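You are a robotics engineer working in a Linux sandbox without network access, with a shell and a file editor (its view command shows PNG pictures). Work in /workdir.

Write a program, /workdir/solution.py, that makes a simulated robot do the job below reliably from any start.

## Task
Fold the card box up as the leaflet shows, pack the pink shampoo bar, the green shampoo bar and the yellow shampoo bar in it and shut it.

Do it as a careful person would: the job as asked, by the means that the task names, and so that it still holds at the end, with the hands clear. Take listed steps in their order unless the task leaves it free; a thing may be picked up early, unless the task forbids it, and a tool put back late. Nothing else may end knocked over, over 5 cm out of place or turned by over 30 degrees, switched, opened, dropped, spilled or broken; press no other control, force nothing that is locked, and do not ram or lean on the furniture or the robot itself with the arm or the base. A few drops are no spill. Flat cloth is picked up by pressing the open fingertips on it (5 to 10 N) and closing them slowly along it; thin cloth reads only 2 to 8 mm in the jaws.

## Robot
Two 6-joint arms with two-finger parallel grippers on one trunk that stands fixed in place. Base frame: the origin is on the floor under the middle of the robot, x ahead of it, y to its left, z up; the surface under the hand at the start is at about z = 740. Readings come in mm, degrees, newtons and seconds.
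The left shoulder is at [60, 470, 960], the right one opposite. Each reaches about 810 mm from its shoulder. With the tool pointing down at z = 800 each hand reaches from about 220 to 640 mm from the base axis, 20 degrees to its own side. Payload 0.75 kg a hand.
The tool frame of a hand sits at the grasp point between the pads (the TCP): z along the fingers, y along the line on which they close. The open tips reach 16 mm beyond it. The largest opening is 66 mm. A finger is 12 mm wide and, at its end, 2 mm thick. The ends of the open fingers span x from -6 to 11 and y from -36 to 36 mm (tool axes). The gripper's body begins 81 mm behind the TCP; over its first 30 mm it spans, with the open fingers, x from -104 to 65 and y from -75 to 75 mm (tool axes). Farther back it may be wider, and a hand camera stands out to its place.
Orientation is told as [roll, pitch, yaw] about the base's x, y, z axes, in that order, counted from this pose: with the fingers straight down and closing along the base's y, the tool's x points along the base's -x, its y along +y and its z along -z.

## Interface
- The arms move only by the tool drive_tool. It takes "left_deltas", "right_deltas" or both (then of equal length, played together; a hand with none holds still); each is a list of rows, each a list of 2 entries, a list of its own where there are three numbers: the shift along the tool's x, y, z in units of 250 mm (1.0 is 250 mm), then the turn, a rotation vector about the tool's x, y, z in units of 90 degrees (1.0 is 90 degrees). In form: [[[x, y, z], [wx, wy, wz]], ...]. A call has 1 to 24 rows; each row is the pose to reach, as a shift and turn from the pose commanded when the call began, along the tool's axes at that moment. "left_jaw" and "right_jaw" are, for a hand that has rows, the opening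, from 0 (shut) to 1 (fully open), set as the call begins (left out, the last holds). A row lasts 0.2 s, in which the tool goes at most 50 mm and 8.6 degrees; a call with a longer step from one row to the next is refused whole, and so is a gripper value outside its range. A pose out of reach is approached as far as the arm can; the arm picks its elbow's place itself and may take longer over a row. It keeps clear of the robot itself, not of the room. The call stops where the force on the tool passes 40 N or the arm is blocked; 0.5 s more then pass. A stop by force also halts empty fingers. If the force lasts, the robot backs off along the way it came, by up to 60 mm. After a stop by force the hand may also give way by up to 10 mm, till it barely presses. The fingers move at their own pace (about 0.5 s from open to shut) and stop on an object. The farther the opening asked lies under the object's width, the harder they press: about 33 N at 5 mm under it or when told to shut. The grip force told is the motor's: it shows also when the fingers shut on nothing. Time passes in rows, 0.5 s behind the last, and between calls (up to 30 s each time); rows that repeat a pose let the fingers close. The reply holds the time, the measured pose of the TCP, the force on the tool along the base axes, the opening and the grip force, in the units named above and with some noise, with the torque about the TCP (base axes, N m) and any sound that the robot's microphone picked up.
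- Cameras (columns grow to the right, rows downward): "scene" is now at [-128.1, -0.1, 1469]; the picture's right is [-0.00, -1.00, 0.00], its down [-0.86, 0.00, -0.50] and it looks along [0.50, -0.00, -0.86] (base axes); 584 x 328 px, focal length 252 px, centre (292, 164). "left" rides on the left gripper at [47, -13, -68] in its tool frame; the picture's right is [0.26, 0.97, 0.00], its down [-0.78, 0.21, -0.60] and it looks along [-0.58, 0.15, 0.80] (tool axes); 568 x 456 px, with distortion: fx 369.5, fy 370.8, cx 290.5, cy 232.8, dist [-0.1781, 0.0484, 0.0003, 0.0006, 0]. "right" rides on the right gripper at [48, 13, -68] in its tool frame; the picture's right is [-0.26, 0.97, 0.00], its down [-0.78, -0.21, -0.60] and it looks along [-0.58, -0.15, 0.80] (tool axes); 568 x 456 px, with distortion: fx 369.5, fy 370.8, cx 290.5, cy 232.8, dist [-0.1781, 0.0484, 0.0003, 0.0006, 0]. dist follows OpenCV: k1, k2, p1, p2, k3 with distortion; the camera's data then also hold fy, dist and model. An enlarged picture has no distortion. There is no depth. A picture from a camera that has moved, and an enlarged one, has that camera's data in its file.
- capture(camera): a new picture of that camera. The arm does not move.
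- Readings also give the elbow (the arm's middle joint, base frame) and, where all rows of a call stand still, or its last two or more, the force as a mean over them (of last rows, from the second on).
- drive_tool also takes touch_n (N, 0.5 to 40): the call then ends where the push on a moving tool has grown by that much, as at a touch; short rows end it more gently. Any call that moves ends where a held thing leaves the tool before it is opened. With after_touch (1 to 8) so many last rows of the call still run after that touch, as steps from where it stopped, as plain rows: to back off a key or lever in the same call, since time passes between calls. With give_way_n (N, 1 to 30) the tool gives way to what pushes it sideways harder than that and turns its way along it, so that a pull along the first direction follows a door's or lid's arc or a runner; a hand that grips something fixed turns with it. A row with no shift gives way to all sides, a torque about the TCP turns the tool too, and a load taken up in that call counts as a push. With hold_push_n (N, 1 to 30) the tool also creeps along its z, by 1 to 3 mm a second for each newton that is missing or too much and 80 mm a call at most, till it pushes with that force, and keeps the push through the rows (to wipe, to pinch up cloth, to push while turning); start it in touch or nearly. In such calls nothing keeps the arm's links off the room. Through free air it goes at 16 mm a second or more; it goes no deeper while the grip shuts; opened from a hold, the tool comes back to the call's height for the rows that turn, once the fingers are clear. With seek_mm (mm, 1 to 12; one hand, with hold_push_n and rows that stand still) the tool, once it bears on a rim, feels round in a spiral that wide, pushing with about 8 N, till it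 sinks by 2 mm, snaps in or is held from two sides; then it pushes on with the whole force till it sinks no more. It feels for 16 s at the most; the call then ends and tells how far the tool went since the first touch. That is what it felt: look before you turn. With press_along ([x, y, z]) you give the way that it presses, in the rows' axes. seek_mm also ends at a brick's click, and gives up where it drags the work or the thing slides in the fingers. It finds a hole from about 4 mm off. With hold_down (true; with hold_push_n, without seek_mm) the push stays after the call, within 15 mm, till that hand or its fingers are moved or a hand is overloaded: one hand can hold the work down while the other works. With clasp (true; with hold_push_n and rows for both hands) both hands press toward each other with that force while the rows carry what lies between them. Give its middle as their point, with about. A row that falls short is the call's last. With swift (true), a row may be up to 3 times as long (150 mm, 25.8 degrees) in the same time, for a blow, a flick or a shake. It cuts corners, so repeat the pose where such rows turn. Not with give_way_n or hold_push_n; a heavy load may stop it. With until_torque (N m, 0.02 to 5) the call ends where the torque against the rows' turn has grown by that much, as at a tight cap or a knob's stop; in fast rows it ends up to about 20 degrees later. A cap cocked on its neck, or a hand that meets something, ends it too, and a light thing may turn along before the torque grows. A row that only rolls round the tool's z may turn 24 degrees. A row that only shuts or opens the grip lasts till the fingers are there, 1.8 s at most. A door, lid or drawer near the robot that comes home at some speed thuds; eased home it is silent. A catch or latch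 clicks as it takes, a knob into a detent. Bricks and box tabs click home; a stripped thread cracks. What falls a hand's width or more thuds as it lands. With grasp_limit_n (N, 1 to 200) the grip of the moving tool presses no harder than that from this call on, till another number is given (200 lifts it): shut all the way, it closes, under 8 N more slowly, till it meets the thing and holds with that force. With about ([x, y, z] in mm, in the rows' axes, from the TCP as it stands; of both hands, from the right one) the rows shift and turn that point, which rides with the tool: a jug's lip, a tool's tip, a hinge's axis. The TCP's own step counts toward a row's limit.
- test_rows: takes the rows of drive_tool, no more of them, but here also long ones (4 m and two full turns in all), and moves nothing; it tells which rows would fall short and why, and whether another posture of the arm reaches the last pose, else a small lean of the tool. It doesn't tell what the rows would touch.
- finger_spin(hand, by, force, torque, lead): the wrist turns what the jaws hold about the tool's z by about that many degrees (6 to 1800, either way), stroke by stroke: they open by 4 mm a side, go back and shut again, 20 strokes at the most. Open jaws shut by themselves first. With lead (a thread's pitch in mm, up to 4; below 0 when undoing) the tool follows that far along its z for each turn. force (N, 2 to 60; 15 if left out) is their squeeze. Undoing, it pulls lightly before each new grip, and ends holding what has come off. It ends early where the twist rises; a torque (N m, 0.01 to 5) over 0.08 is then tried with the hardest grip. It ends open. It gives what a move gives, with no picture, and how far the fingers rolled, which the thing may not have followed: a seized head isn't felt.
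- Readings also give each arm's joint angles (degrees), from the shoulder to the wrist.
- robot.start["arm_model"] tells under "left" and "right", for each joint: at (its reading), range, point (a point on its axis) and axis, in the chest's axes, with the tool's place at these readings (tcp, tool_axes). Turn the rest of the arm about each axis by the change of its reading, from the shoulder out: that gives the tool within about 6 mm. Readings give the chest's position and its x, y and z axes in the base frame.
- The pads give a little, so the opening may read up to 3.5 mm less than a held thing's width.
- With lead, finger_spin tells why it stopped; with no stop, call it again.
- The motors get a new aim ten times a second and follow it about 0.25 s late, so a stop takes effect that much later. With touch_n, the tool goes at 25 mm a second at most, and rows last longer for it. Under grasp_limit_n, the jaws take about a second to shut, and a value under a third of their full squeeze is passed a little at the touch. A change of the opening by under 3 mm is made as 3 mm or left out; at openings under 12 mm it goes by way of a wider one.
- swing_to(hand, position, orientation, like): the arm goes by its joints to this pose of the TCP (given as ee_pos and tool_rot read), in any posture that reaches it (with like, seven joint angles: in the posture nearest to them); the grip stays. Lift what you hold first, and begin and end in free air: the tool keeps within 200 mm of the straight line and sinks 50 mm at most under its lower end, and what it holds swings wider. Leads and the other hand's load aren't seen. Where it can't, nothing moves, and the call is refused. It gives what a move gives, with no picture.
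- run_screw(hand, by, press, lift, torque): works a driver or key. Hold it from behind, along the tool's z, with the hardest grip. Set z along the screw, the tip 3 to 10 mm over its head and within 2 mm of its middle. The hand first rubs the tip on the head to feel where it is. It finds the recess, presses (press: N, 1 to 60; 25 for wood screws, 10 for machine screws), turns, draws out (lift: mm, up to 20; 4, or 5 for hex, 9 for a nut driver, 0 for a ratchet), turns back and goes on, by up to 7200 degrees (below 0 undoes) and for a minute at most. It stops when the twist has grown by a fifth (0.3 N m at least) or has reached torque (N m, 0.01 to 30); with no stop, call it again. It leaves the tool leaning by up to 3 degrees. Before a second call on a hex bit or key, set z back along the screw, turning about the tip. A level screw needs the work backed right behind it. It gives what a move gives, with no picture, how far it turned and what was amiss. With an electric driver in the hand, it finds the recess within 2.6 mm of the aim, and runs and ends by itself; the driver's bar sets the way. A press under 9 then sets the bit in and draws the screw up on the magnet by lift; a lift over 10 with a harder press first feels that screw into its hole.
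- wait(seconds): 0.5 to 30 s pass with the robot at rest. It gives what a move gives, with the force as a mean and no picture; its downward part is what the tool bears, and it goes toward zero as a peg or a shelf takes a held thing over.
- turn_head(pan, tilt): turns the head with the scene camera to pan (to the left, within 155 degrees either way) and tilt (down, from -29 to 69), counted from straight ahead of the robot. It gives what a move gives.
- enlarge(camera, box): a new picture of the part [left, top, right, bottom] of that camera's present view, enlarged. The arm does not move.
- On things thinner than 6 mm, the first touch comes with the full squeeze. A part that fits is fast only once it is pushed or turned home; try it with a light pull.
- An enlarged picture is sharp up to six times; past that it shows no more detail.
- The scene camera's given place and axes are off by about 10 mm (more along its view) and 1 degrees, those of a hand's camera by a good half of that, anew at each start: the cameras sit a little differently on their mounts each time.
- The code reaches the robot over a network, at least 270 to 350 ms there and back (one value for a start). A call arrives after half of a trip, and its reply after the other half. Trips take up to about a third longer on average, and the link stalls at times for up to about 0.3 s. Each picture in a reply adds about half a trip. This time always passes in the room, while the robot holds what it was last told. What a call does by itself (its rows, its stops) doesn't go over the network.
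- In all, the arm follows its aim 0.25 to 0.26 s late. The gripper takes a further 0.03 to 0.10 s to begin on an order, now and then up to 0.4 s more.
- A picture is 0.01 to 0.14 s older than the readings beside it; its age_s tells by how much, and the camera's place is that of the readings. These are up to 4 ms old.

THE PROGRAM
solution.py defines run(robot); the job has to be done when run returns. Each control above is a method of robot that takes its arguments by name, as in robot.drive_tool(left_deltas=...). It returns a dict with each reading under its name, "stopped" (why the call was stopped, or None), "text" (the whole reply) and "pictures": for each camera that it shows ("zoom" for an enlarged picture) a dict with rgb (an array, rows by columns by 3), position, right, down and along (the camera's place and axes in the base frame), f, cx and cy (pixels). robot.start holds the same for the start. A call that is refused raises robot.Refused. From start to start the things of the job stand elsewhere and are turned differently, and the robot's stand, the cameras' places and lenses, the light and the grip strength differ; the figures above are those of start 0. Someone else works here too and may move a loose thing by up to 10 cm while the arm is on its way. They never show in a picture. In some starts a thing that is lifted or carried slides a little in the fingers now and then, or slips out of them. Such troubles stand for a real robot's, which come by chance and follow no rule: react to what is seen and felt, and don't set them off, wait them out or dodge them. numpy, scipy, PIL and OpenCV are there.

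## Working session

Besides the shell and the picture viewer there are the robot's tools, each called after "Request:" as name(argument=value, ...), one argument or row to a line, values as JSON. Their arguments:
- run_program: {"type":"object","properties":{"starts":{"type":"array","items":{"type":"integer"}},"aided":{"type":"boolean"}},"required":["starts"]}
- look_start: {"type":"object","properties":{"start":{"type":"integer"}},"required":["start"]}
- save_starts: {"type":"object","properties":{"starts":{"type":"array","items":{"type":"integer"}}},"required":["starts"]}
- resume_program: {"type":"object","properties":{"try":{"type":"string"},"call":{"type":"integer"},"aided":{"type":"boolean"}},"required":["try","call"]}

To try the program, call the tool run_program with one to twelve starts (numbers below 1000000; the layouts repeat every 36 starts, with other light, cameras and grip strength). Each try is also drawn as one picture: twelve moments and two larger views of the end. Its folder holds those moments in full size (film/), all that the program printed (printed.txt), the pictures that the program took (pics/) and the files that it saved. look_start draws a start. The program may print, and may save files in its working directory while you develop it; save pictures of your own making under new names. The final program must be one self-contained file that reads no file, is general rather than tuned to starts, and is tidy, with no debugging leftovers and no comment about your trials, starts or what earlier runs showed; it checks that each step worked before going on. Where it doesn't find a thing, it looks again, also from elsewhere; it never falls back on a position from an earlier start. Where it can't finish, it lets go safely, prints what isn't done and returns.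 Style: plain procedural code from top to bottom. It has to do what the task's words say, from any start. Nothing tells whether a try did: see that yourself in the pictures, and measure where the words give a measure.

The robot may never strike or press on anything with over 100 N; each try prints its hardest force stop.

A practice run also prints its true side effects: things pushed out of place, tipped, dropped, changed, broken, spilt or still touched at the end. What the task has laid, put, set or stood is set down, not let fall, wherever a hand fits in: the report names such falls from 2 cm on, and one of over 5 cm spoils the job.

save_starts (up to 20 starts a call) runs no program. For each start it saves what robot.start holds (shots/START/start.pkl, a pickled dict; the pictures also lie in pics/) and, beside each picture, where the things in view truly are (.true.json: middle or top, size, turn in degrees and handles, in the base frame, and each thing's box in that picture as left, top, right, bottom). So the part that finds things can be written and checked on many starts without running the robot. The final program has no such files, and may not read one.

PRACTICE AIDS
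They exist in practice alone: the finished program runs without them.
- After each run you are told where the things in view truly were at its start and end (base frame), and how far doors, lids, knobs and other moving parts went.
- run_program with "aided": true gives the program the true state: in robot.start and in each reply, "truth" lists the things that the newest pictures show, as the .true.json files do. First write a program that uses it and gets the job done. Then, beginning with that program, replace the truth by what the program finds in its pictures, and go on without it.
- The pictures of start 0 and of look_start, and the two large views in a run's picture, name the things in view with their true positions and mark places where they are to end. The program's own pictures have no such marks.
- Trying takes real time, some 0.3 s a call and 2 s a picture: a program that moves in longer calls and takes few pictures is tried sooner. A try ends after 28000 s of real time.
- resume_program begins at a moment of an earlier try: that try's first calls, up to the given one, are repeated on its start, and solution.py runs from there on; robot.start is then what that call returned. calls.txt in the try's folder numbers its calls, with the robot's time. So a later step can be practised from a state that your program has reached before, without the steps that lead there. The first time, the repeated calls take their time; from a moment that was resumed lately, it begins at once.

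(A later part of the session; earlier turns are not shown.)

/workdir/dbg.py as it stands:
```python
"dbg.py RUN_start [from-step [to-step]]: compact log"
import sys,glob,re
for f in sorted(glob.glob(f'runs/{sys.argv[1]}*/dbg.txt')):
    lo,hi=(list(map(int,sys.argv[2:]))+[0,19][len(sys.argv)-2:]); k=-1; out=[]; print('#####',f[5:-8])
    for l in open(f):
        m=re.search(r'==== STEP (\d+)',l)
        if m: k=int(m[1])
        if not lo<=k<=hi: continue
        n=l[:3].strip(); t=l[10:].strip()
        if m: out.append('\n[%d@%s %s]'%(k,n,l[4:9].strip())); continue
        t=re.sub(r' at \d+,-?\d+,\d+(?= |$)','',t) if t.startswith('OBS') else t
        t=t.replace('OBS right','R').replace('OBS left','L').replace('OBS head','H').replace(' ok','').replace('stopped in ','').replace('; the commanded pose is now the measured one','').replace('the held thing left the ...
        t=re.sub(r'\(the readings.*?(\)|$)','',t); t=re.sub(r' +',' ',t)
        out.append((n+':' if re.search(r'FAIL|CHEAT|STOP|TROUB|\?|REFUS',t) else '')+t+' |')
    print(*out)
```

Request:
run_program(
  starts=[184,186,188,189,190,194,196,198,200,201,203,204],
  aided=true,
)

```text
start 184: the program ran to its end; ended at 1846 s after 819 calls; force stops 0; side effects: none; picture: runs/102_start184/film.png
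truly, at the start (base frame, mm): card box middle [409.0, -84.0, 741.0], turned -158.0 degrees; shampoo bar middle [429.0, 245.0, 759.0], turned -92.0 degrees; card box inside top [410.0, -85.0, 743.0], turned -158.0 degrees; shampoo bar middle [518.0, 232.0, 759.0], turned -106.0 degrees; shampoo bar middle [607.0, 220.0, 759.0], turned -95.0 degrees; drying board middle [518.0, 232.0, 744.0], turned -98.0 degrees; card box right front ear middle [263.0, -38.0, 741.0], turned to -0.0 degrees (shut 90.0, open 0.0); card box right side middle [299.0, -128.0, 741.0], turned to 0.0 degrees (shut 90.0, open 0.0); card box front wall middle [374.0, 4.0, 741.0], turned to -0.0 degrees (shut 90.0, open 0.0); card box wall top middle [365.0, 28.0, 741.0], turned to -0.0 degrees (shut 90.0, open 0.0); card box inner wall middle [355.0, 51.0, 741.0], turned to 0.0 degrees (shut 90.0, open 0.0); card box right back ear middle [334.0, -215.0, 741.0], turned to 0.0 degrees (shut 90.0, open 0.0); card box back wall middle [445.0, -171.0, 741.0], turned to -0.0 degrees (shut 90.0, open 0.0); card box left front ear middle [484.0, 50.0, 741.0], turned to -0.0 degrees (shut 90.0, open 0.0); card box right lid wing middle [378.0, -297.0, 741.0], turned to 0.0 degrees (shut 90.0, open 0.0); card box left side middle [520.0, -39.0, 741.0], turned to 0.0 degrees (shut 90.0, open 0.0)
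truly, at the end (base frame, mm): card box middle [321.0, -57.0, 741.0], turned -178.0 degrees; shampoo bar middle [267.0, -55.0, 754.0], turned -89.0 degrees; card box inside top [321.0, -58.0, 743.0], turned -178.0 degrees; shampoo bar middle [320.0, -53.0, 754.0], turned -89.0 degrees; shampoo bar middle [371.0, -54.0, 754.0], turned -88.0 degrees; drying board middle [518.0, 232.0, 744.0], turned -98.0 degrees; card box back wall middle [323.0, -129.0, 764.0], turned to 87.4 degrees (shut 90.0, open 0.0); card box right back ear middle [251.0, -127.0, 764.0], turned to 89.4 degrees (shut 90.0, open 0.0)
truly, parts that move: card box right front ear turns from 90 (shut) to 0 (open) degrees: -0 at the start, -33.8 to 155.3 on the way, 89.6 at the end; card box right side turns from 90 (shut) to 0 (open) degrees: 0 at the start, 0 to 150 on the way, 89.7 at the end; card box front wall turns from 90 (shut) to 0 (open) degrees: -0 at the start, -2 to 90.6 on the way, 89.4 at the end; card box wall top turns from 90 (shut) to 0 (open) degrees: -0 at the start, -0.2 to 120.6 on the way, 92 at the end; card box inner wall turns from 90 (shut) to 0 (open) degrees: 0 at the start, -2 to 109 on the way, 87.1 at the end; card box right back ear turns from 90 (shut) to 0 (open) degrees: 0 at the start, -34.4 to 161.6 on the way, 89.4 at the end; card box back wall turns from 90 (shut) to 0 (open) degrees: -0 at the start, -0.6 to 90.6 on the way, 87.4 at the end; card box left front ear turns from 90 (shut) to 0 (open) degrees: -0 at the start, -29.4 to 156.9 on the way, 89.6 at the end
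The box is folded, packed and shut.

start 186: the program ran to its end; ended at 1699 s after 775 calls; force stops 0; side effects: none; picture: runs/102_start186/film.png
truly, at the start (base frame, mm): card box middle [305.0, -66.0, 741.0], turned 146.0 degrees; shampoo bar middle [352.0, 307.0, 759.0], turned -98.0 degrees; card box inside top [304.0, -68.0, 743.0], turned 146.0 degrees; shampoo bar middle [440.0, 285.0, 759.0], turned -112.0 degrees; shampoo bar middle [527.0, 263.0, 759.0], turned -101.0 degrees; drying board middle [440.0, 285.0, 744.0], turned -104.0 degrees; card box inner wall middle [386.0, 55.0, 741.0], turned to -0.0 degrees (shut 90.0, open 0.0); card box right front ear middle [259.0, 80.0, 741.0], turned to -0.0 degrees (shut 90.0, open 0.0); card box front wall middle [357.0, 12.0, 741.0], turned to -0.0 degrees (shut 90.0, open 0.0); card box right side middle [206.0, 0.0, 741.0], turned to 0.0 degrees (shut 90.0, open 0.0); card box wall top middle [371.0, 34.0, 741.0], turned to -0.0 degrees (shut 90.0, open 0.0); card box back wall middle [252.0, -145.0, 741.0], turned to -0.0 degrees (shut 90.0, open 0.0); card box left side middle [404.0, -132.0, 741.0], turned to 0.0 degrees (shut 90.0, open 0.0); card box left front ear middle [457.0, -52.0, 741.0], turned to -0.0 degrees (shut 90.0, open 0.0); card box left back ear middle [352.0, -210.0, 741.0], turned to 0.0 degrees (shut 90.0, open 0.0); card box lid middle [203.0, -219.0, 741.0], turned to -0.0 degrees (shut 90.0, open 0.0)
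truly, at the end (base frame, mm): card box middle [329.0, -57.0, 741.0], turned -179.0 degrees; shampoo bar middle [278.0, -53.0, 754.0], turned -89.0 degrees; card box inside top [329.0, -59.0, 743.0], turned -179.0 degrees; shampoo bar middle [333.0, -54.0, 754.0], turned -90.0 degrees; shampoo bar middle [385.0, -53.0, 754.0], turned -89.0 degrees; drying board middle [440.0, 285.0, 744.0], turned -104.0 degrees; card box back wall middle [330.0, -130.0, 764.0], turned to 87.4 degrees (shut 90.0, open 0.0); card box right back ear middle [259.0, -126.0, 764.0], turned to 89.5 degrees (shut 90.0, open 0.0); card box left back ear middle [401.0, -125.0, 764.0], turned to 89.5 degrees (shut 90.0, open 0.0)
truly, parts that move: card box inner wall turns from 90 (shut) to 0 (open) degrees: -0 at the start, -1.4 to 108 on the way, 93.2 at the end; card box right front ear turns from 90 (shut) to 0 (open) degrees: -0 at the start, -27.8 to 156.1 on the way, 89.6 at the end; card box front wall turns from 90 (shut) to 0 (open) degrees: -0 at the start, -2.7 to 90.7 on the way, 89.4 at the end; card box right side turns from 90 (shut) to 0 (open) degrees: 0 at the start, 0 to 148.3 on the way, 89.6 at the end; card box wall top turns from 90 (shut) to 0 (open) degrees: -0 at the start, -0.2 to 115.3 on the way, 85.9 at the end; card box back wall turns from 90 (shut) to 0 (open) degrees: -0 at the start, -0.6 to 90.6 on the way, 87.4 at the end; card box left side turns from 90 (shut) to 0 (open) degrees: 0 at the start, 0 to 148.8 on the way, 89.6 at the end; card box left front ear turns from 90 (shut) to 0 (open) degrees: -0 at the start, -29.2 to 155.7 on the way, 89.6 at the end
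The box is folded, packed and shut.

start 188: the program ran to its end; ended at 1750 s after 798 calls; force stops 0; side effects: none; picture: runs/102_start188/film.png
truly, at the start (base frame, mm): card box middle [400.0, 9.0, 741.0], turned 172.0 degrees; shampoo bar middle [300.0, 353.0, 759.0], turned -102.0 degrees; card box inside top [400.0, 7.0, 743.0], turned 172.0 degrees; shampoo bar middle [386.0, 325.0, 759.0], turned -116.0 degrees; shampoo bar middle [471.0, 297.0, 759.0], turned -105.0 degrees; card box right side middle [282.0, 26.0, 741.0], turned to 0.0 degrees (shut 90.0, open 0.0); card box right back ear middle [269.0, -66.0, 741.0], turned to 0.0 degrees (shut 90.0, open 0.0); card box right front ear middle [297.0, 122.0, 741.0], turned to -0.0 degrees (shut 90.0, open 0.0); card box back wall middle [387.0, -84.0, 741.0], turned to -0.0 degrees (shut 90.0, open 0.0); card box front wall middle [414.0, 102.0, 741.0], turned to -0.0 degrees (shut 90.0, open 0.0); card box right lid wing middle [265.0, -159.0, 741.0], turned to 0.0 degrees (shut 90.0, open 0.0); drying board middle [386.0, 325.0, 744.0], turned -108.0 degrees; card box wall top middle [418.0, 128.0, 741.0], turned to -0.0 degrees (shut 90.0, open 0.0); card box inner wall middle [422.0, 153.0, 741.0], turned to 0.0 degrees (shut 90.0, open 0.0); card box lid middle [374.0, -172.0, 741.0], turned to 0.0 degrees (shut 90.0, open 0.0); card box left side middle [518.0, -8.0, 741.0], turned to 0.0 degrees (shut 90.0, open 0.0)
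truly, at the end (base frame, mm): card box middle [331.0, -54.0, 741.0], turned -180.0 degrees; shampoo bar middle [279.0, -49.0, 754.0], turned -90.0 degrees; card box inside top [331.0, -56.0, 743.0], turned -180.0 degrees; shampoo bar middle [335.0, -50.0, 754.0], turned -90.0 degrees; shampoo bar middle [385.0, -48.0, 754.0], turned -90.0 degrees; drying board middle [386.0, 325.0, 744.0], turned -108.0 degrees; card box back wall middle [332.0, -127.0, 764.0], turned to 87.4 degrees (shut 90.0, open 0.0); card box right back ear middle [261.0, -123.0, 764.0], turned to 89.5 degrees (shut 90.0, open 0.0); card box left back ear middle [403.0, -122.0, 764.0], turned to 89.9 degrees (shut 90.0, open 0.0)
truly, parts that move: card box right side turns from 90 (shut) to 0 (open) degrees: 0 at the start, 0 to 149.4 on the way, 89.1 at the end; card box right back ear turns from 90 (shut) to 0 (open) degrees: 0 at the start, -32.8 to 160.1 on the way, 89.5 at the end; card box right front ear turns from 90 (shut) to 0 (open) degrees: -0 at the start, -32.2 to 156.6 on the way, 89.6 at the end; card box back wall turns from 90 (shut) to 0 (open) degrees: -0 at the start, -0.6 to 90.7 on the way, 87.4 at the end; card box front wall turns from 90 (shut) to 0 (open) degrees: -0 at the start, -1.3 to 90.7 on the way, 89.3 at the end; card box right lid wing turns from 90 (shut) to 0 (open) degrees: 0 at the start, 0 to 169 on the way, 100.3 at the end; card box wall top turns from 90 (shut) to 0 (open) degrees: -0 at the start, -0.2 to 118.3 on the way, 87 at the end; card box inner wall turns from 90 (shut) to 0 (open) degrees: 0 at the start, -1.3 to 108.5 on the way, 92.1 at the end
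The box is folded, packed and shut.

start 189: the program ran to its end; ended at 1816 s after 809 calls; force stops 0; side effects: none; picture: runs/102_start189/film.png
truly, at the start (base frame, mm): card box middle [318.0, -173.0, 741.0], turned 176.0 degrees; shampoo bar middle [404.0, 105.0, 759.0], turned -5.0 degrees; card box inside top [318.0, -175.0, 743.0], turned 176.0 degrees; shampoo bar middle [420.0, 193.0, 759.0], turned -19.0 degrees; shampoo bar middle [437.0, 281.0, 759.0], turned -8.0 degrees; drying board middle [420.0, 193.0, 744.0], turned -11.0 degrees; card box front wall middle [325.0, -79.0, 741.0], turned to -0.0 degrees (shut 90.0, open 0.0); card box wall top middle [326.0, -53.0, 741.0], turned to -0.0 degrees (shut 90.0, open 0.0); card box inner wall middle [328.0, -28.0, 741.0], turned to 0.0 degrees (shut 90.0, open 0.0); card box left side middle [437.0, -182.0, 741.0], turned to 0.0 degrees (shut 90.0, open 0.0); card box back wall middle [311.0, -267.0, 741.0], turned to -0.0 degrees (shut 90.0, open 0.0); card box left front ear middle [443.0, -85.0, 741.0], turned to -0.0 degrees (shut 90.0, open 0.0); card box left back ear middle [430.0, -275.0, 741.0], turned to 0.0 degrees (shut 90.0, open 0.0); card box lid middle [305.0, -356.0, 741.0], turned to -0.0 degrees (shut 90.0, open 0.0); card box left lid wing middle [413.0, -367.0, 741.0], turned to 0.0 degrees (shut 90.0, open 0.0); card box lid flap middle [299.0, -441.0, 741.0], turned to 0.0 degrees (shut 90.0, open 0.0)
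truly, at the end (base frame, mm): card box middle [334.0, -57.0, 741.0], turned -180.0 degrees; shampoo bar middle [281.0, -54.0, 754.0], turned 0.0 degrees; card box inside top [334.0, -59.0, 743.0], turned -180.0 degrees; shampoo bar middle [335.0, -53.0, 754.0], turned 0.0 degrees; shampoo bar middle [385.0, -53.0, 754.0], turned 0.0 degrees; drying board middle [420.0, 193.0, 744.0], turned -11.0 degrees; card box back wall middle [335.0, -130.0, 764.0], turned to 87.4 degrees (shut 90.0, open 0.0); card box right back ear middle [263.0, -126.0, 764.0], turned to 89.4 degrees (shut 90.0, open 0.0); card box left back ear middle [406.0, -125.0, 764.0], turned to 89.5 degrees (shut 90.0, open 0.0)
truly, parts that move: card box front wall turns from 90 (shut) to 0 (open) degrees: -0 at the start, -4.3 to 90.6 on the way, 89.3 at the end; card box wall top turns from 90 (shut) to 0 (open) degrees: -0 at the start, -0.2 to 118.2 on the way, 89.5 at the end; card box inner wall turns from 90 (shut) to 0 (open) degrees: 0 at the start, -1.5 to 109.3 on the way, 89.6 at the end; card box left side turns from 90 (shut) to 0 (open) degrees: 0 at the start, 0 to 148.5 on the way, 89.7 at the end; card box back wall turns from 90 (shut) to 0 (open) degrees: -0 at the start, -0.6 to 90.6 on the way, 87.4 at the end; card box left front ear turns from 90 (shut) to 0 (open) degrees: -0 at the start, -29 to 155.7 on the way, 89.6 at the end; card box left back ear turns from 90 (shut) to 0 (open) degrees: 0 at the start, -29.6 to 160.8 on the way, 89.5 at the end; card box lid turns from 90 (shut) to 0 (open) degrees: -0 at the start, -0.8 to 95.2 on the way, 95.2 at the end
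The box is folded, packed and shut.

start 190: the program ran to its end; ended at 1694 s after 764 calls; force stops 0; side effects: none; picture: runs/102_start190/film.png
truly, at the start (base frame, mm): card box middle [337.0, -142.0, 741.0], turned -168.0 degrees; shampoo bar middle [442.0, 337.0, 759.0], turned -148.0 degrees; card box inside top [337.0, -143.0, 743.0], turned -168.0 degrees; shampoo bar middle [482.0, 256.0, 759.0], turned -162.0 degrees; shampoo bar middle [522.0, 176.0, 759.0], turned -151.0 degrees; card box front wall middle [318.0, -49.0, 741.0], turned to -0.0 degrees (shut 90.0, open 0.0); card box wall top middle [313.0, -24.0, 741.0], turned to -0.0 degrees (shut 90.0, open 0.0); card box inner wall middle [308.0, 1.0, 741.0], turned to 0.0 degrees (shut 90.0, open 0.0); card box left front ear middle [434.0, -23.0, 741.0], turned to -0.0 degrees (shut 90.0, open 0.0); card box left side middle [454.0, -117.0, 741.0], turned to 0.0 degrees (shut 90.0, open 0.0); card box right side middle [220.0, -166.0, 741.0], turned to 0.0 degrees (shut 90.0, open 0.0); drying board middle [482.0, 256.0, 744.0], turned -154.0 degrees; card box back wall middle [356.0, -234.0, 741.0], turned to -0.0 degrees (shut 90.0, open 0.0); card box left back ear middle [472.0, -209.0, 741.0], turned to 0.0 degrees (shut 90.0, open 0.0); card box right back ear middle [240.0, -257.0, 741.0], turned to 0.0 degrees (shut 90.0, open 0.0); card box lid middle [374.0, -321.0, 741.0], turned to 0.0 degrees (shut 90.0, open 0.0)
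truly, at the end (base frame, mm): card box middle [328.0, -58.0, 741.0], turned -179.0 degrees; shampoo bar middle [272.0, -56.0, 754.0], turned -89.0 degrees; card box inside top [328.0, -60.0, 743.0], turned -179.0 degrees; shampoo bar middle [329.0, -54.0, 754.0], turned -89.0 degrees; shampoo bar middle [380.0, -54.0, 754.0], turned -89.0 degrees; drying board middle [482.0, 256.0, 744.0], turned -154.0 degrees; card box back wall middle [329.0, -131.0, 764.0], turned to 87.3 degrees (shut 90.0, open 0.0); card box right back ear middle [257.0, -128.0, 764.0], turned to 89.4 degrees (shut 90.0, open 0.0); card box left back ear middle [400.0, -126.0, 764.0], turned to 89.4 degrees (shut 90.0, open 0.0)
truly, parts that move: card box front wall turns from 90 (shut) to 0 (open) degrees: -0 at the start, -2.5 to 90.7 on the way, 89.3 at the end; card box wall top turns from 90 (shut) to 0 (open) degrees: -0 at the start, -0.2 to 118.4 on the way, 91.1 at the end; card box inner wall turns from 90 (shut) to 0 (open) degrees: 0 at the start, -1.3 to 108.4 on the way, 88 at the end; card box left front ear turns from 90 (shut) to 0 (open) degrees: -0 at the start, -34.9 to 156.7 on the way, 89.6 at the end; card box left side turns from 90 (shut) to 0 (open) degrees: 0 at the start, 0 to 149.9 on the way, 89.7 at the end; card box right side turns from 90 (shut) to 0 (open) degrees: 0 at the start, 0 to 152.1 on the way, 89.7 at the end; card box back wall turns from 90 (shut) to 0 (open) degrees: -0 at the start, -0.6 to 91 on the way, 87.3 at the end; card box left back ear turns from 90 (shut) to 0 (open) degrees: 0 at the start, -35.5 to 160.5 on the way, 89.4 at the end
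The box is folded, packed and shut.

start 194: the program ran to its end; ended at 1723 s after 788 calls; force stops 0; side effects: none; picture: runs/102_start194/film.png
truly, at the start (base frame, mm): card box middle [378.0, -182.0, 741.0], turned 167.0 degrees; shampoo bar middle [586.0, 194.0, 759.0], turned 118.0 degrees; card box inside top [378.0, -184.0, 743.0], turned 167.0 degrees; shampoo bar middle [502.0, 161.0, 759.0], turned 104.0 degrees; shampoo bar middle [418.0, 128.0, 759.0], turned 115.0 degrees; card box right side middle [262.0, -156.0, 741.0], turned to -0.0 degrees (shut 90.0, open 0.0); card box right front ear middle [284.0, -61.0, 741.0], turned to -0.0 degrees (shut 90.0, open 0.0); card box front wall middle [399.0, -90.0, 741.0], turned to -0.0 degrees (shut 90.0, open 0.0); card box wall top middle [405.0, -65.0, 741.0], turned to -0.0 degrees (shut 90.0, open 0.0); card box inner wall middle [411.0, -41.0, 741.0], turned to -0.0 degrees (shut 90.0, open 0.0); card box right back ear middle [241.0, -247.0, 741.0], turned to 0.0 degrees (shut 90.0, open 0.0); card box back wall middle [357.0, -274.0, 741.0], turned to -0.0 degrees (shut 90.0, open 0.0); card box left side middle [494.0, -209.0, 741.0], turned to 0.0 degrees (shut 90.0, open 0.0); drying board middle [502.0, 161.0, 744.0], turned 112.0 degrees; card box left front ear middle [516.0, -115.0, 741.0], turned to -0.0 degrees (shut 90.0, open 0.0); card box right lid wing middle [230.0, -339.0, 741.0], turned to 0.0 degrees (shut 90.0, open 0.0)
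truly, at the end (base frame, mm): card box middle [330.0, -58.0, 741.0], turned -180.0 degrees; shampoo bar middle [275.0, -57.0, 754.0], turned 90.0 degrees; card box inside top [330.0, -60.0, 743.0], turned -180.0 degrees; shampoo bar middle [329.0, -55.0, 754.0], turned 180.0 degrees; shampoo bar middle [382.0, -56.0, 754.0], turned 180.0 degrees; card box back wall middle [330.0, -130.0, 764.0], turned to 87.4 degrees (shut 90.0, open 0.0); card box right back ear middle [259.0, -126.0, 764.0], turned to 90.5 degrees (shut 90.0, open 0.0); card box left back ear middle [402.0, -126.0, 764.0], turned to 90.3 degrees (shut 90.0, open 0.0)
truly, parts that move: card box right side turns from 90 (shut) to 0 (open) degrees: -0 at the start, -0 to 150.9 on the way, 89.8 at the end; card box right front ear turns from 90 (shut) to 0 (open) degrees: -0 at the start, -39.1 to 155.3 on the way, 89.6 at the end; card box front wall turns from 90 (shut) to 0 (open) degrees: -0 at the start, -5.1 to 90.8 on the way, 89.4 at the end; card box wall top turns from 90 (shut) to 0 (open) degrees: -0 at the start, -0.2 to 117.8 on the way, 94.3 at the end; card box inner wall turns from 90 (shut) to 0 (open) degrees: -0 at the start, -2.2 to 108.3 on the way, 84.8 at the end; card box right back ear turns from 90 (shut) to 0 (open) degrees: 0 at the start, -39.7 to 162.3 on the way, 90.5 at the end; card box back wall turns from 90 (shut) to 0 (open) degrees: -0 at the start, -0.6 to 90.6 on the way, 87.4 at the end; card box left side turns from 90 (shut) to 0 (open) degrees: 0 at the start, 0 to 147.3 on the way, 89.1 at the end
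The box is folded, packed and shut.

start 196: the program ran to its end; ended at 1703 s after 801 calls; force stops 0; side effects: bar pink on the floor; bar green on the floor; bar yellow on the floor; bar box roll is still touched; picture: runs/102_start196/film.png
truly, at the start (base frame, mm): card box middle [399.0, -133.0, 741.0], turned 168.0 degrees; shampoo bar middle [439.0, 118.0, 759.0], turned 11.0 degrees; card box inside top [398.0, -134.0, 743.0], turned 168.0 degrees; shampoo bar middle [431.0, 208.0, 759.0], turned -3.0 degrees; shampoo bar middle [424.0, 297.0, 759.0], turned 8.0 degrees; card box right front ear middle [303.0, -13.0, 741.0], turned to -0.0 degrees (shut 90.0, open 0.0); card box front wall middle [419.0, -41.0, 741.0], turned to -0.0 degrees (shut 90.0, open 0.0); card box wall top middle [424.0, -15.0, 741.0], turned to -0.0 degrees (shut 90.0, open 0.0); card box right side middle [282.0, -108.0, 741.0], turned to 0.0 degrees (shut 90.0, open 0.0); card box inner wall middle [429.0, 9.0, 741.0], turned to 0.0 degrees (shut 90.0, open 0.0); drying board middle [431.0, 208.0, 744.0], turned 5.0 degrees; card box right back ear middle [263.0, -199.0, 741.0], turned to 0.0 degrees (shut 90.0, open 0.0); card box back wall middle [379.0, -225.0, 741.0], turned to -0.0 degrees (shut 90.0, open 0.0); card box left front ear middle [535.0, -63.0, 741.0], turned to -0.0 degrees (shut 90.0, open 0.0); card box left side middle [515.0, -158.0, 741.0], turned to 0.0 degrees (shut 90.0, open 0.0); card box left back ear middle [495.0, -250.0, 741.0], turned to 0.0 degrees (shut 90.0, open 0.0)
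truly, at the end (base frame, mm): card box middle [298.0, 539.0, 948.0], turned -180.0 degrees; shampoo bar middle [206.0, 398.0, 11.0], turned -3.0 degrees; card box inside top [298.0, 537.0, 947.0], turned -180.0 degrees; shampoo bar middle [494.0, 393.0, 11.0], turned -131.0 degrees; shampoo bar middle [325.0, 710.0, 11.0], turned 16.0 degrees; card box wall top middle [298.0, 506.0, 1024.0], turned to 74.8 degrees (shut 90.0, open 0.0); card box inner wall middle [297.0, 526.0, 1016.0], turned to 104.0 degrees (shut 90.0, open 0.0); card box front wall middle [297.0, 529.0, 1023.0], turned to 89.6 degrees (shut 90.0, open 0.0); card box right front ear middle [229.0, 528.0, 1019.0], turned to 89.6 degrees (shut 90.0, open 0.0); card box left side middle [394.0, 517.0, 952.0], turned to 89.8 degrees (shut 90.0, open 0.0); card box right side middle [201.0, 516.0, 952.0], turned to 89.8 degrees (shut 90.0, open 0.0); card box left back ear middle [370.0, 505.0, 878.0], turned to 73.1 degrees (shut 90.0, open 0.0); card box right back ear middle [225.0, 504.0, 876.0], turned to 69.7 degrees (shut 90.0, open 0.0); card box back wall middle [298.0, 524.0, 855.0], turned to -1.6 degrees (shut 90.0, open 0.0); card box lid middle [298.0, 484.0, 777.0], turned to 25.0 degrees (shut 90.0, open 0.0); card box left lid wing middle [390.0, 469.0, 785.0], turned to 91.1 degrees (shut 90.0, open 0.0)
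truly, parts that move: card box right front ear turns from 90 (shut) to 0 (open) degrees: -0 at the start, -33.6 to 156 on the way, 89.6 at the end; card box front wall turns from 90 (shut) to 0 (open) degrees: -0 at the start, -1.9 to 90.7 on the way, 89.6 at the end; card box wall top turns from 90 (shut) to 0 (open) degrees: -0 at the start, -0.1 to 120.6 on the way, 74.8 at the end; card box right side turns from 90 (shut) to 0 (open) degrees: 0 at the start, 0 to 149.5 on the way, 89.8 at the end; card box inner wall turns from 90 (shut) to 0 (open) degrees: 0 at the start, -1.2 to 110.2 on the way, 104 at the end; card box right back ear turns from 90 (shut) to 0 (open) degrees: 0 at the start, -34.2 to 161.3 on the way, 69.7 at the end; card box back wall turns from 90 (shut) to 0 (open) degrees: -0 at the start, -17 to 90.6 on the way, -1.6 at the end; card box left front ear turns from 90 (shut) to 0 (open) degrees: -0 at the start, -29.6 to 155.9 on the way, 89.6 at the end
Carrying the green bar: it has slipped.
Trying to shut the lid: the lid does not stay shut.
Trying to shut the lid: the box is not seen as it should be.
Trying to shut the lid: the box is not seen as it should be.
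Trying to shut the lid: the box is not seen as it should be.
Not done: shut the lid, put the board back.

start 198: the program ran to its end; ended at 1882 s after 832 calls; force stops 0; side effects: none; picture: runs/102_start198/film.png
truly, at the start (base frame, mm): card box middle [357.0, -114.0, 741.0], turned 166.0 degrees; shampoo bar middle [574.0, 184.0, 759.0], turned 64.0 degrees; card box inside top [357.0, -116.0, 743.0], turned 166.0 degrees; shampoo bar middle [497.0, 231.0, 759.0], turned 50.0 degrees; shampoo bar middle [421.0, 279.0, 759.0], turned 61.0 degrees; card box back wall middle [334.0, -206.0, 741.0], turned to -0.0 degrees (shut 90.0, open 0.0); card box left side middle [473.0, -143.0, 741.0], turned to 0.0 degrees (shut 90.0, open 0.0); card box left back ear middle [450.0, -234.0, 741.0], turned to 0.0 degrees (shut 90.0, open 0.0); card box front wall middle [380.0, -23.0, 741.0], turned to -0.0 degrees (shut 90.0, open 0.0); card box left front ear middle [496.0, -49.0, 741.0], turned to -0.0 degrees (shut 90.0, open 0.0); card box wall top middle [386.0, 2.0, 741.0], turned to -0.0 degrees (shut 90.0, open 0.0); card box lid middle [313.0, -292.0, 741.0], turned to 0.0 degrees (shut 90.0, open 0.0); card box right side middle [241.0, -86.0, 741.0], turned to 0.0 degrees (shut 90.0, open 0.0); card box right back ear middle [219.0, -177.0, 741.0], turned to 0.0 degrees (shut 90.0, open 0.0); card box left lid wing middle [418.0, -321.0, 741.0], turned to 0.0 degrees (shut 90.0, open 0.0); card box inner wall middle [392.0, 27.0, 741.0], turned to 0.0 degrees (shut 90.0, open 0.0)
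truly, at the end (base frame, mm): card box middle [333.0, -59.0, 741.0], turned -179.0 degrees; shampoo bar middle [281.0, -55.0, 754.0], turned 92.0 degrees; card box inside top [333.0, -60.0, 743.0], turned -179.0 degrees; shampoo bar middle [337.0, -56.0, 754.0], turned 92.0 degrees; shampoo bar middle [388.0, -53.0, 754.0], turned 92.0 degrees; drying board middle [497.0, 231.0, 744.0], turned 58.0 degrees; card box back wall middle [335.0, -131.0, 764.0], turned to 87.5 degrees (shut 90.0, open 0.0); card box right back ear middle [264.0, -129.0, 764.0], turned to 89.9 degrees (shut 90.0, open 0.0); card box left back ear middle [406.0, -125.0, 764.0], turned to 90.2 degrees (shut 90.0, open 0.0)
truly, parts that move: card box back wall turns from 90 (shut) to 0 (open) degrees: -0 at the start, -0.7 to 90.6 on the way, 87.5 at the end; card box left side turns from 90 (shut) to 0 (open) degrees: 0 at the start, 0 to 148.5 on the way, 89.8 at the end; card box left back ear turns from 90 (shut) to 0 (open) degrees: 0 at the start, -28.8 to 162 on the way, 90.2 at the end; card box front wall turns from 90 (shut) to 0 (open) degrees: -0 at the start, -2.5 to 90.8 on the way, 89.4 at the end; card box left front ear turns from 90 (shut) to 0 (open) degrees: -0 at the start, -28.3 to 154 on the way, 89.6 at the end; card box wall top turns from 90 (shut) to 0 (open) degrees: -0 at the start, -0.1 to 118.8 on the way, 94.2 at the end; card box lid turns from 90 (shut) to 0 (open) degrees: 0 at the start, -1 to 95.4 on the way, 95.4 at the end; card box right side turns from 90 (shut) to 0 (open) degrees: 0 at the start, 0 to 149.8 on the way, 89.9 at the end
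The box is folded, packed and shut.

start 200: the program ran to its end; ended at 1816 s after 834 calls; force stops 0; side effects: none; picture: runs/102_start200/film.png
truly, at the start (base frame, mm): card box middle [332.0, -37.0, 741.0], turned -141.0 degrees; shampoo bar middle [339.0, 404.0, 759.0], turned -90.0 degrees; card box inside top [333.0, -38.0, 743.0], turned -141.0 degrees; shampoo bar middle [428.0, 394.0, 759.0], turned -104.0 degrees; shampoo bar middle [517.0, 384.0, 759.0], turned -93.0 degrees; card box left side middle [424.0, 39.0, 741.0], turned to 0.0 degrees (shut 90.0, open 0.0); card box front wall middle [272.0, 36.0, 741.0], turned to -0.0 degrees (shut 90.0, open 0.0); card box left front ear middle [362.0, 113.0, 741.0], turned to -0.0 degrees (shut 90.0, open 0.0); card box wall top middle [255.0, 56.0, 741.0], turned to -0.0 degrees (shut 90.0, open 0.0); card box back wall middle [392.0, -110.0, 741.0], turned to -0.0 degrees (shut 90.0, open 0.0); card box inner wall middle [239.0, 75.0, 741.0], turned to 0.0 degrees (shut 90.0, open 0.0); card box left back ear middle [483.0, -34.0, 741.0], turned to 0.0 degrees (shut 90.0, open 0.0); card box right side middle [240.0, -113.0, 741.0], turned to 0.0 degrees (shut 90.0, open 0.0); card box right back ear middle [299.0, -185.0, 741.0], turned to 0.0 degrees (shut 90.0, open 0.0); card box lid middle [448.0, -178.0, 741.0], turned to 0.0 degrees (shut 90.0, open 0.0); card box left lid wing middle [534.0, -111.0, 741.0], turned to 0.0 degrees (shut 90.0, open 0.0)
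truly, at the end (base frame, mm): card box middle [359.0, -50.0, 741.0], turned 180.0 degrees; shampoo bar middle [308.0, -45.0, 754.0], turned -90.0 degrees; card box inside top [359.0, -52.0, 743.0], turned 180.0 degrees; shampoo bar middle [363.0, -45.0, 754.0], turned -90.0 degrees; shampoo bar middle [413.0, -46.0, 754.0], turned -90.0 degrees; drying board middle [428.0, 394.0, 744.0], turned -96.0 degrees; card box back wall middle [359.0, -123.0, 764.0], turned to 87.5 degrees (shut 90.0, open 0.0); card box right back ear middle [288.0, -118.0, 764.0], turned to 89.4 degrees (shut 90.0, open 0.0)
truly, parts that move: card box left side turns from 90 (shut) to 0 (open) degrees: 0 at the start, 0 to 145.4 on the way, 89.7 at the end; card box front wall turns from 90 (shut) to 0 (open) degrees: -0 at the start, -0.3 to 91.2 on the way, 89.4 at the end; card box left front ear turns from 90 (shut) to 0 (open) degrees: -0 at the start, -20.1 to 154.4 on the way, 89.6 at the end; card box wall top turns from 90 (shut) to 0 (open) degrees: -0 at the start, -0.2 to 118.8 on the way, 91.4 at the end; card box back wall turns from 90 (shut) to 0 (open) degrees: -0 at the start, -0.8 to 90.6 on the way, 87.5 at the end; card box inner wall turns from 90 (shut) to 0 (open) degrees: 0 at the start, -1.3 to 109.4 on the way, 87.7 at the end; card box left back ear turns from 90 (shut) to 0 (open) degrees: 0 at the start, -20.4 to 162.2 on the way, 89.5 at the end; card box right side turns from 90 (shut) to 0 (open) degrees: 0 at the start, 0 to 151.2 on the way, 89.7 at the end
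Trying to raise one side: the right hand was stopped: right hand out of reach, approached as far as the arm can.
The box is folded, packed and shut.

start 201: the program ran to its end; ended at 1807 s after 815 calls; force stops 1, the hardest at 42 N; side effects: none; picture: runs/102_start201/film.png
truly, at the start (base frame, mm): card box middle [367.0, -77.0, 741.0], turned 153.0 degrees; shampoo bar middle [421.0, 220.0, 759.0], turned -58.0 degrees; card box inside top [367.0, -79.0, 743.0], turned 153.0 degrees; shampoo bar middle [501.0, 259.0, 759.0], turned -72.0 degrees; shampoo bar middle [582.0, 299.0, 759.0], turned -61.0 degrees; drying board middle [501.0, 259.0, 744.0], turned -64.0 degrees; card box back wall middle [325.0, -161.0, 741.0], turned to -0.0 degrees (shut 90.0, open 0.0); card box right side middle [261.0, -23.0, 741.0], turned to 0.0 degrees (shut 90.0, open 0.0); card box front wall middle [410.0, 7.0, 741.0], turned to -0.0 degrees (shut 90.0, open 0.0); card box right back ear middle [219.0, -107.0, 741.0], turned to 0.0 degrees (shut 90.0, open 0.0); card box wall top middle [422.0, 30.0, 741.0], turned to -0.0 degrees (shut 90.0, open 0.0); card box right front ear middle [305.0, 63.0, 741.0], turned to -0.0 degrees (shut 90.0, open 0.0); card box left side middle [474.0, -131.0, 741.0], turned to 0.0 degrees (shut 90.0, open 0.0); card box inner wall middle [434.0, 52.0, 741.0], turned to 0.0 degrees (shut 90.0, open 0.0); card box left back ear middle [431.0, -215.0, 741.0], turned to 0.0 degrees (shut 90.0, open 0.0); card box lid middle [284.0, -241.0, 741.0], turned to 0.0 degrees (shut 90.0, open 0.0)
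truly, at the end (base frame, mm): card box middle [329.0, -58.0, 741.0], turned 180.0 degrees; shampoo bar middle [278.0, -54.0, 754.0], turned -1.0 degrees; card box inside top [329.0, -59.0, 743.0], turned 180.0 degrees; shampoo bar middle [332.0, -52.0, 754.0], turned -91.0 degrees; shampoo bar middle [382.0, -55.0, 754.0], turned -91.0 degrees; drying board middle [501.0, 259.0, 744.0], turned -64.0 degrees; card box back wall middle [329.0, -130.0, 764.0], turned to 87.4 degrees (shut 90.0, open 0.0); card box right back ear middle [257.0, -126.0, 764.0], turned to 89.5 degrees (shut 90.0, open 0.0); card box left back ear middle [400.0, -127.0, 764.0], turned to 89.4 degrees (shut 90.0, open 0.0)
truly, parts that move: card box back wall turns from 90 (shut) to 0 (open) degrees: -0 at the start, -0.7 to 90.6 on the way, 87.4 at the end; card box right side turns from 90 (shut) to 0 (open) degrees: 0 at the start, 0 to 153.2 on the way, 89.9 at the end; card box front wall turns from 90 (shut) to 0 (open) degrees: -0 at the start, -1.3 to 90.8 on the way, 89.4 at the end; card box right back ear turns from 90 (shut) to 0 (open) degrees: 0 at the start, -47.1 to 161.2 on the way, 89.5 at the end; card box wall top turns from 90 (shut) to 0 (open) degrees: -0 at the start, -0.2 to 120.6 on the way, 92 at the end; card box right front ear turns from 90 (shut) to 0 (open) degrees: -0 at the start, -46.6 to 155.9 on the way, 89.6 at the end; card box left side turns from 90 (shut) to 0 (open) degrees: 0 at the start, 0 to 148.4 on the way, 89.7 at the end; card box inner wall turns from 90 (shut) to 0 (open) degrees: 0 at the start, -1.1 to 108.9 on the way, 87.1 at the end
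Trying to fold the near wing: the right hand was stopped: stopped in row 1 (right hand): the force on the tool passed its limit at 42 N (the readings are from after the stop); the commanded pose is now the measured one.
The box is folded, packed and shut.

start 203: the program ran to its end; ended at 1811 s after 837 calls; force stops 0; side effects: none; picture: runs/102_start203/film.png
truly, at the start (base frame, mm): card box middle [339.0, -200.0, 741.0], turned 158.0 degrees; shampoo bar middle [324.0, 155.0, 759.0], turned -77.0 degrees; card box inside top [339.0, -201.0, 743.0], turned 158.0 degrees; shampoo bar middle [414.0, 165.0, 759.0], turned -91.0 degrees; shampoo bar middle [503.0, 175.0, 759.0], turned -80.0 degrees; card box front wall middle [375.0, -112.0, 741.0], turned to -0.0 degrees (shut 90.0, open 0.0); card box wall top middle [385.0, -89.0, 741.0], turned to -0.0 degrees (shut 90.0, open 0.0); card box right side middle [229.0, -155.0, 741.0], turned to 0.0 degrees (shut 90.0, open 0.0); card box right front ear middle [266.0, -65.0, 741.0], turned to -0.0 degrees (shut 90.0, open 0.0); card box inner wall middle [394.0, -65.0, 741.0], turned to 0.0 degrees (shut 90.0, open 0.0); card box back wall middle [304.0, -287.0, 741.0], turned to -0.0 degrees (shut 90.0, open 0.0); card box left side middle [450.0, -245.0, 741.0], turned to 0.0 degrees (shut 90.0, open 0.0); card box left front ear middle [486.0, -155.0, 741.0], turned to -0.0 degrees (shut 90.0, open 0.0); drying board middle [414.0, 165.0, 744.0], turned -83.0 degrees; card box left back ear middle [414.0, -331.0, 741.0], turned to 0.0 degrees (shut 90.0, open 0.0); card box lid middle [270.0, -369.0, 741.0], turned to 0.0 degrees (shut 90.0, open 0.0)
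truly, at the end (base frame, mm): card box middle [330.0, -56.0, 741.0], turned -179.0 degrees; shampoo bar middle [279.0, -55.0, 754.0], turned 1.0 degrees; card box inside top [330.0, -58.0, 743.0], turned -179.0 degrees; shampoo bar middle [334.0, -54.0, 754.0], turned -89.0 degrees; shampoo bar middle [385.0, -52.0, 754.0], turned -89.0 degrees; card box back wall middle [332.0, -129.0, 764.0], turned to 87.4 degrees (shut 90.0, open 0.0); drying board middle [414.0, 165.0, 744.0], turned -83.0 degrees; card box right back ear middle [260.0, -126.0, 764.0], turned to 89.4 degrees (shut 90.0, open 0.0); card box left back ear middle [403.0, -123.0, 764.0], turned to 89.4 degrees (shut 90.0, open 0.0)
truly, parts that move: card box front wall turns from 90 (shut) to 0 (open) degrees: -0 at the start, -3.6 to 90.7 on the way, 89.4 at the end; card box wall top turns from 90 (shut) to 0 (open) degrees: -0 at the start, -0.2 to 121.9 on the way, 91.3 at the end; card box right side turns from 90 (shut) to 0 (open) degrees: 0 at the start, 0 to 150.3 on the way, 89.7 at the end; card box right front ear turns from 90 (shut) to 0 (open) degrees: -0 at the start, -36.4 to 155.7 on the way, 89.6 at the end; card box inner wall turns from 90 (shut) to 0 (open) degrees: 0 at the start, -2.4 to 108.7 on the way, 87.8 at the end; card box back wall turns from 90 (shut) to 0 (open) degrees: -0 at the start, -0.7 to 90.6 on the way, 87.4 at the end; card box left side turns from 90 (shut) to 0 (open) degrees: 0 at the start, 0 to 149 on the way, 89.7 at the end; card box left front ear turns from 90 (shut) to 0 (open) degrees: -0 at the start, -29.7 to 156.2 on the way, 89.6 at the end
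The box is folded, packed and shut.

start 204: the program ran to its end; ended at 1697 s after 770 calls; force stops 0; side effects: none; picture: runs/102_start204/film.png
truly, at the start (base frame, mm): card box middle [344.0, -198.0, 741.0], turned -179.0 degrees; shampoo bar middle [353.0, 190.0, 759.0], turned -61.0 degrees; card box inside top [344.0, -199.0, 743.0], turned -179.0 degrees; shampoo bar middle [436.0, 225.0, 759.0], turned -75.0 degrees; shampoo bar middle [519.0, 261.0, 759.0], turned -64.0 degrees; drying board middle [436.0, 225.0, 744.0], turned -67.0 degrees; card box front wall middle [342.0, -103.0, 741.0], turned to -0.0 degrees (shut 90.0, open 0.0); card box wall top middle [341.0, -78.0, 741.0], turned to -0.0 degrees (shut 90.0, open 0.0); card box inner wall middle [340.0, -52.0, 741.0], turned to 0.0 degrees (shut 90.0, open 0.0); card box right front ear middle [223.0, -104.0, 741.0], turned to -0.0 degrees (shut 90.0, open 0.0); card box left front ear middle [461.0, -98.0, 741.0], turned to -0.0 degrees (shut 90.0, open 0.0); card box right side middle [225.0, -200.0, 741.0], turned to 0.0 degrees (shut 90.0, open 0.0); card box left side middle [463.0, -195.0, 741.0], turned to 0.0 degrees (shut 90.0, open 0.0); card box back wall middle [346.0, -292.0, 741.0], turned to -0.0 degrees (shut 90.0, open 0.0); card box right back ear middle [227.0, -294.0, 741.0], turned to 0.0 degrees (shut 90.0, open 0.0); card box left back ear middle [465.0, -289.0, 741.0], turned to 0.0 degrees (shut 90.0, open 0.0)
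truly, at the end (base frame, mm): card box middle [322.0, -53.0, 741.0], turned -180.0 degrees; shampoo bar middle [268.0, -48.0, 754.0], turned 0.0 degrees; card box inside top [322.0, -54.0, 743.0], turned -180.0 degrees; shampoo bar middle [318.0, -50.0, 754.0], turned 0.0 degrees; shampoo bar middle [370.0, -52.0, 754.0], turned -89.0 degrees; drying board middle [436.0, 225.0, 744.0], turned -67.0 degrees; card box back wall middle [322.0, -125.0, 764.0], turned to 87.4 degrees (shut 90.0, open 0.0); card box right back ear middle [251.0, -121.0, 764.0], turned to 90.5 degrees (shut 90.0, open 0.0); card box left back ear middle [393.0, -120.0, 764.0], turned to 90.6 degrees (shut 90.0, open 0.0)
truly, parts that move: card box front wall turns from 90 (shut) to 0 (open) degrees: -0 at the start, -3.3 to 90.7 on the way, 89.4 at the end; card box wall top turns from 90 (shut) to 0 (open) degrees: -0 at the start, -0.1 to 116 on the way, 85.6 at the end; card box inner wall turns from 90 (shut) to 0 (open) degrees: 0 at the start, -1.8 to 107.6 on the way, 93.5 at the end; card box right front ear turns from 90 (shut) to 0 (open) degrees: -0 at the start, -27.8 to 156.1 on the way, 89.6 at the end; card box left front ear turns from 90 (shut) to 0 (open) degrees: -0 at the start, -24.7 to 155.9 on the way, 89.6 at the end; card box right side turns from 90 (shut) to 0 (open) degrees: 0 at the start, 0 to 148.1 on the way, 89.7 at the end; card box left side turns from 90 (shut) to 0 (open) degrees: 0 at the start, 0 to 146.9 on the way, 89.7 at the end; card box back wall turns from 90 (shut) to 0 (open) degrees: -0 at the start, -0.6 to 90.6 on the way, 87.4 at the end
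The box is folded, packed and shut.
```

```bash
cd /workdir; export OMP_NUM_THREADS=1 OPENBLAS_NUM_THREADS=1; python3 dbg.py 102_start196 11 11 | cut -c1-400; python3 mv.py 102_start196 600 900 F T I B L P box | sed -n '/pin_front/,$p' | tail -62 | head -34 | sed 's/  */ /g'; python3 t36.py 102
```

```text
##### 102_start196

[11@746 1607s] H -3 2 -0.4 | > pin_front 0 | L -3 5 -0.6 T 82/91 I 97/88 | SOUND heard: thud, thud, thud, thud | BAR head pink | BAR head green | BAR head yellow | 779:TROUBLE the lid does not stay shut ['shut_lid:1953'] | > let_go | 
[11@781 1678s] BAR head pink | BAR head green | BAR head yellow | 783:H FAIL -44 606 -0.6 T 82/75 I 97/104 B 88/-2? L 94/25? P 85/nan? b+ 88/70 b- 89/73 | 784:H FAIL -44 606 -0.6 T 82/75 I 97/104 B 88/-2? L 94/25? P 85/nan? b+ 88/70 b- 89/73 | 785:H FAIL -44 606 -0.6 T 82/75 I 97/104 B 88/-2? L 94/25? P 85/nan? b+ 88/70 b- 89/73 | 785:TROUBLE the box is not seen as it should be ['shut_lid:1940', '
[11@787 1686s] BAR head pink | BAR head green | BAR head yellow | 789:H FAIL -48 606 -0.6 T 82/75 I 97/104 B 88/-2? L 94/25? P 85/nan? b+ 88/70 b- 89/73 | 790:H FAIL -48 606 -0.6 T 82/75 I 97/104 B 88/-2? L 94/25? P 85/nan? b+ 88/70 b- 89/73 | 791:H FAIL -48 606 -0.6 T 82/75 I 97/104 B 88/-2? L 94/25? P 85/nan? b+ 88/70 b- 89/73 | 791:TROUBLE the box is not seen as it should be ['shut_lid:1940', '
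[11@795 1695s] BAR head pink | BAR head green | BAR head yellow | 797:H FAIL -36 602 -0.6 T 82/75 I 97/104 B 88/-2? L 94/25? P 85/nan? b+ 88/70 b- 89/73 | 798:H FAIL -36 602 -0.6 T 82/75 I 97/104 B 88/-2? L 94/25? P 85/nan? b+ 88/70 b- 89/73 | 799:H FAIL -36 602 -0.6 T 82/75 I 97/104 B 88/-2? L 94/25? P 85/nan? b+ 88/70 b- 89/73 | 799:TROUBLE the box is not seen as it should be ['shut_lid:1940', '
688 l place_bar:1816 tip -16 -110 78.3 err -4 4 9.3 w 0.0 f 26 F 89 T 91 I 88 B 38 L nan P nan box 3 -2 0 t0
690 l pack_bar:1859 tip -15 -108 79.6 err -4 6 10.5 w 60.5 f 0 F 89 T 91 I 88 B 38 L nan P nan box 3 -2 0 t0
691 l pack_bar:1860 tip -18 -107 179.6 err -2 1 10.0 w 60.5 f 0 F 89 T 91 I 88 B nan L nan P 66 box 3 -2 0 t0
692 l locate_bar:1757 tip 27 -527 275.1 err 2 2 1.1 w 66.0 f 0 F nan T nan I nan B 38 L -1 P 66 box 3 -2 0 t0
696 l look_from:901 tip -66 -202 114.5 err -1 1 0.7 w 66.0 f 0 F 89 T 91 I 88 B 38 L nan P 66 box 3 -2 0 t0
698 l take_bar:1796 tip -67 -202 84.4 err 1 2 0.5 w 66.0 f 0 F 89 T 91 I 88 B 38 L nan P 66 box 3 -2 0 t0
699 l take_bar:1797 tip -72 -202 13.5 err 0 1 -0.5 w 66.0 f 0 F 89 T 91 I 88 B 38 L nan P 66 box 3 -2 0 t0
701 l take_bar:1801 tip -73 -203 13.2 err -0 0 -0.8 w 49.5 f 12 F 89 T 91 I 88 B 38 L nan P 66 box 3 -2 0 t0
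703 l place_bar:1811 tip -71 -205 45.7 err -1 -2 -0.3 w 49.5 f 12 F 89 T 91 I 88 B 38 L nan P 66 box 3 -2 0 t0
704 l place_bar:1815 tip -7 -122 46.8 err 1 -2 0.8 w 49.5 f 12 F 89 T 91 I 88 B 38 L nan P nan box 3 -2 0 t0
705 l place_bar:1816 tip -8 -124 70.3 err -0 -1 1.3 w 49.5 f 13 F 89 T 91 I 88 B 38 L nan P nan box 3 -2 0 t0
707 l place_bar:1818 tip -8 1 70.3 err 0 1 1.3 w 49.5 f 13 F 89 T 91 I 88 B 38 L -1 P nan box 3 -2 0 t0
708 l place_bar:1819 tip -8 2 38.1 err 0 2 -0.9 w 49.5 f 13 F 89 T 91 I 88 B 38 L -1 P nan box 3 -2 0 t0
710 l place_bar:1823 tip -5 -3 8.7 err -5 -3 -0.3 w 49.5 f 13 F 89 T 91 I 88 B 38 L -1 P nan box 3 -2 0 t0
711 l pack_bar:1859 tip -1 -4 3.6 err -1 -3 -5.4 w 60.1 f 0 F 89 T 91 I 88 B 38 L -1 P nan box 3 -2 0 t0
712 l pack_bar:1860 tip -2 -3 94.5 err -1 1 0.9 w 60.5 f 0 F 89 T 91 I 88 B 38 L -1 P nan box 3 -2 0 t0
713 l locate_bar:1757 tip -9 8 243.0 err -2 -0 2.3 w 60.5 f 0 F 89 T 91 I 88 B nan L -1 P 66 box 3 -2 0 t0
715 l locate_bar:1757 tip 27 -530 273.5 err 2 -1 -0.5 w 66.0 f 0 F nan T nan I nan B 38 L -1 P 66 box 3 -2 0 t0
721 l look_from:901 tip -63 -353 106.6 err 0 -3 -1.4 w 66.0 f 0 F 89 T 91 I 88 B nan L -1 P 66 box 3 -2 0 t0
723 l take_bar:1796 tip -71 -352 79.8 err 3 -1 0.0 w 66.0 f 0 F 89 T 91 I 88 B nan L -1 P 66 box 3 -2 0 t0
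724 l take_bar:1797 tip -96 -352 12.7 err 1 3 -1.3 w 66.0 f 0 F 89 T 91 I 88 B nan L -1 P 66 box 3 -2 0 t0
726 l take_bar:1801 tip -98 -352 13.6 err -0 3 -0.4 w 49.5 f 12 F 89 T 91 I 88 B nan L -1 P 66 box 3 -2 0 t0
728 l place_bar:1811 tip -87 -354 45.7 err -1 -0 -0.3 w 49.5 f 14 F 89 T 91 I 88 B nan L -1 P 66 box 3 -2 0 t0
729 l place_bar:1815 tip -59 -117 47.0 err -0 3 1.0 w 49.5 f 13 F 89 T 91 I 88 B 38 L nan P nan box 3 -2 0 t0
730 l place_bar:1816 tip -59 -117 68.5 err 0 0 -0.5 w 49.5 f 13 F 89 T 91 I 88 B 38 L nan P nan box 3 -2 0 t0
732 l place_bar:1818 tip -57 1 70.3 err 2 1 1.3 w 49.5 f 13 F 89 T 91 I 88 B 38 L nan P nan box 3 -2 0 t0
733 l place_bar:1819 tip -57 -0 41.4 err 2 -0 2.4 w 49.5 f 13 F 89 T 91 I 88 B 38 L nan P nan box 3 -2 0 t0
735 l place_bar:1823 tip -56 -2 9.8 err -4 -2 0.7 w 49.5 f 12 F 89 T 91 I 88 B 38 L nan P nan box 3 -2 0 t0
736 l pack_bar:1859 tip -54 -2 6.9 err -2 -2 -2.1 w 60.5 f 0 F 89 T 91 I 88 B 38 L nan P nan box 3 -2 0 t0
737 l pack_bar:1860 tip -54 -2 95.1 err -1 0 -1.9 w 60.5 f 0 F 89 T 91 I 88 B 38 L nan P nan box 3 -2 0 t0
738 l locate_bar:1757 tip -59 9 252.5 err -1 1 2.7 w 60.5 f 0 F 89 T 91 I 88 B 38 L -1 P 66 box 3 -2 0 t0
740 l locate_bar:1757 tip 28 -527 277.3 err 2 3 3.3 w 66.0 f 0 F nan T nan I nan B 38 L -1 P 66 box 3 -2 0 t0
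748 l look_from:901 tip 111 -104 148.2 err 1 -0 -0.7 w 66.0 f 0 F 89 T 91 I 88 B 38 L nan P 66 box 3 -2 0 t0
750 l pin_front:1493 tip -0 -63 114.7 err -0 2 1.5 w 9.0 f 0 F 89 T 91 I 88 B 38 L -1 P nan box 3 -5 1 t0
high hover z press z tilt z boxshift (press) w tilt L P
 -70.4  -71.2   53.0  -70.1   48.3 -140.4  206.4   -1.0    0.0   14.8   51.5   95.2   84.3
 -68.5  -71.2   53.1  -70.0   49.2 -138.1  206.6   -2.0    0.0   14.8   51.7   93.6   86.3
 -68.8  -69.6   54.7  -69.9   50.0 -140.0  207.6   -3.0    0.0   15.3   51.5   95.0   84.7
 -69.5  -69.5   53.2  -69.6   48.1 -139.3  208.0    0.0    0.0   15.1   51.4   94.4   85.3
 -68.4  -69.2   54.3  -69.2   47.9 -137.8  208.2   -2.0    0.0   14.5   51.7   93.4   86.6
 -69.1  -71.5   52.8  -69.0   49.5 -138.7  207.4   -0.9    0.0   14.5   51.9   95.1   84.4
 -67.9  -68.4   55.3  -68.9   49.5 -138.7  207.1    0.0    0.0   14.7   51.6   95.0   84.6
 -68.2  -70.2   51.4  -68.5   49.3 -139.4  206.0    0.0    1.0   14.7   51.2   93.3   86.7
 -67.2  -68.7   53.2  -67.9   49.4 -136.9  206.4   -3.0    0.0   14.5   51.7   94.9   84.7
 -67.9  -70.9   52.3  -67.6   50.0 -137.6  207.2   -2.0    1.0   14.5   52.1   94.7   85.0
 -66.1  -67.9   53.9  -67.3   49.0 -143.3  203.3 -108.3    0.0   15.4   50.7   76.8   80.4
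 -68.3  -68.6   54.5  -66.9   49.7 -140.2  209.1   -4.0    0.0   14.8   50.8   95.2   84.4
[ -68.4  -69.7   53.5  -68.7   49.2 -139.2  206.9  -10.5    0.2   14.8   51.5   93.    84.8] [ 1.   1.2  1.   1.   0.7  1.6  1.4 29.5  0.4  0.3  0.4  4.9  1.6]
```

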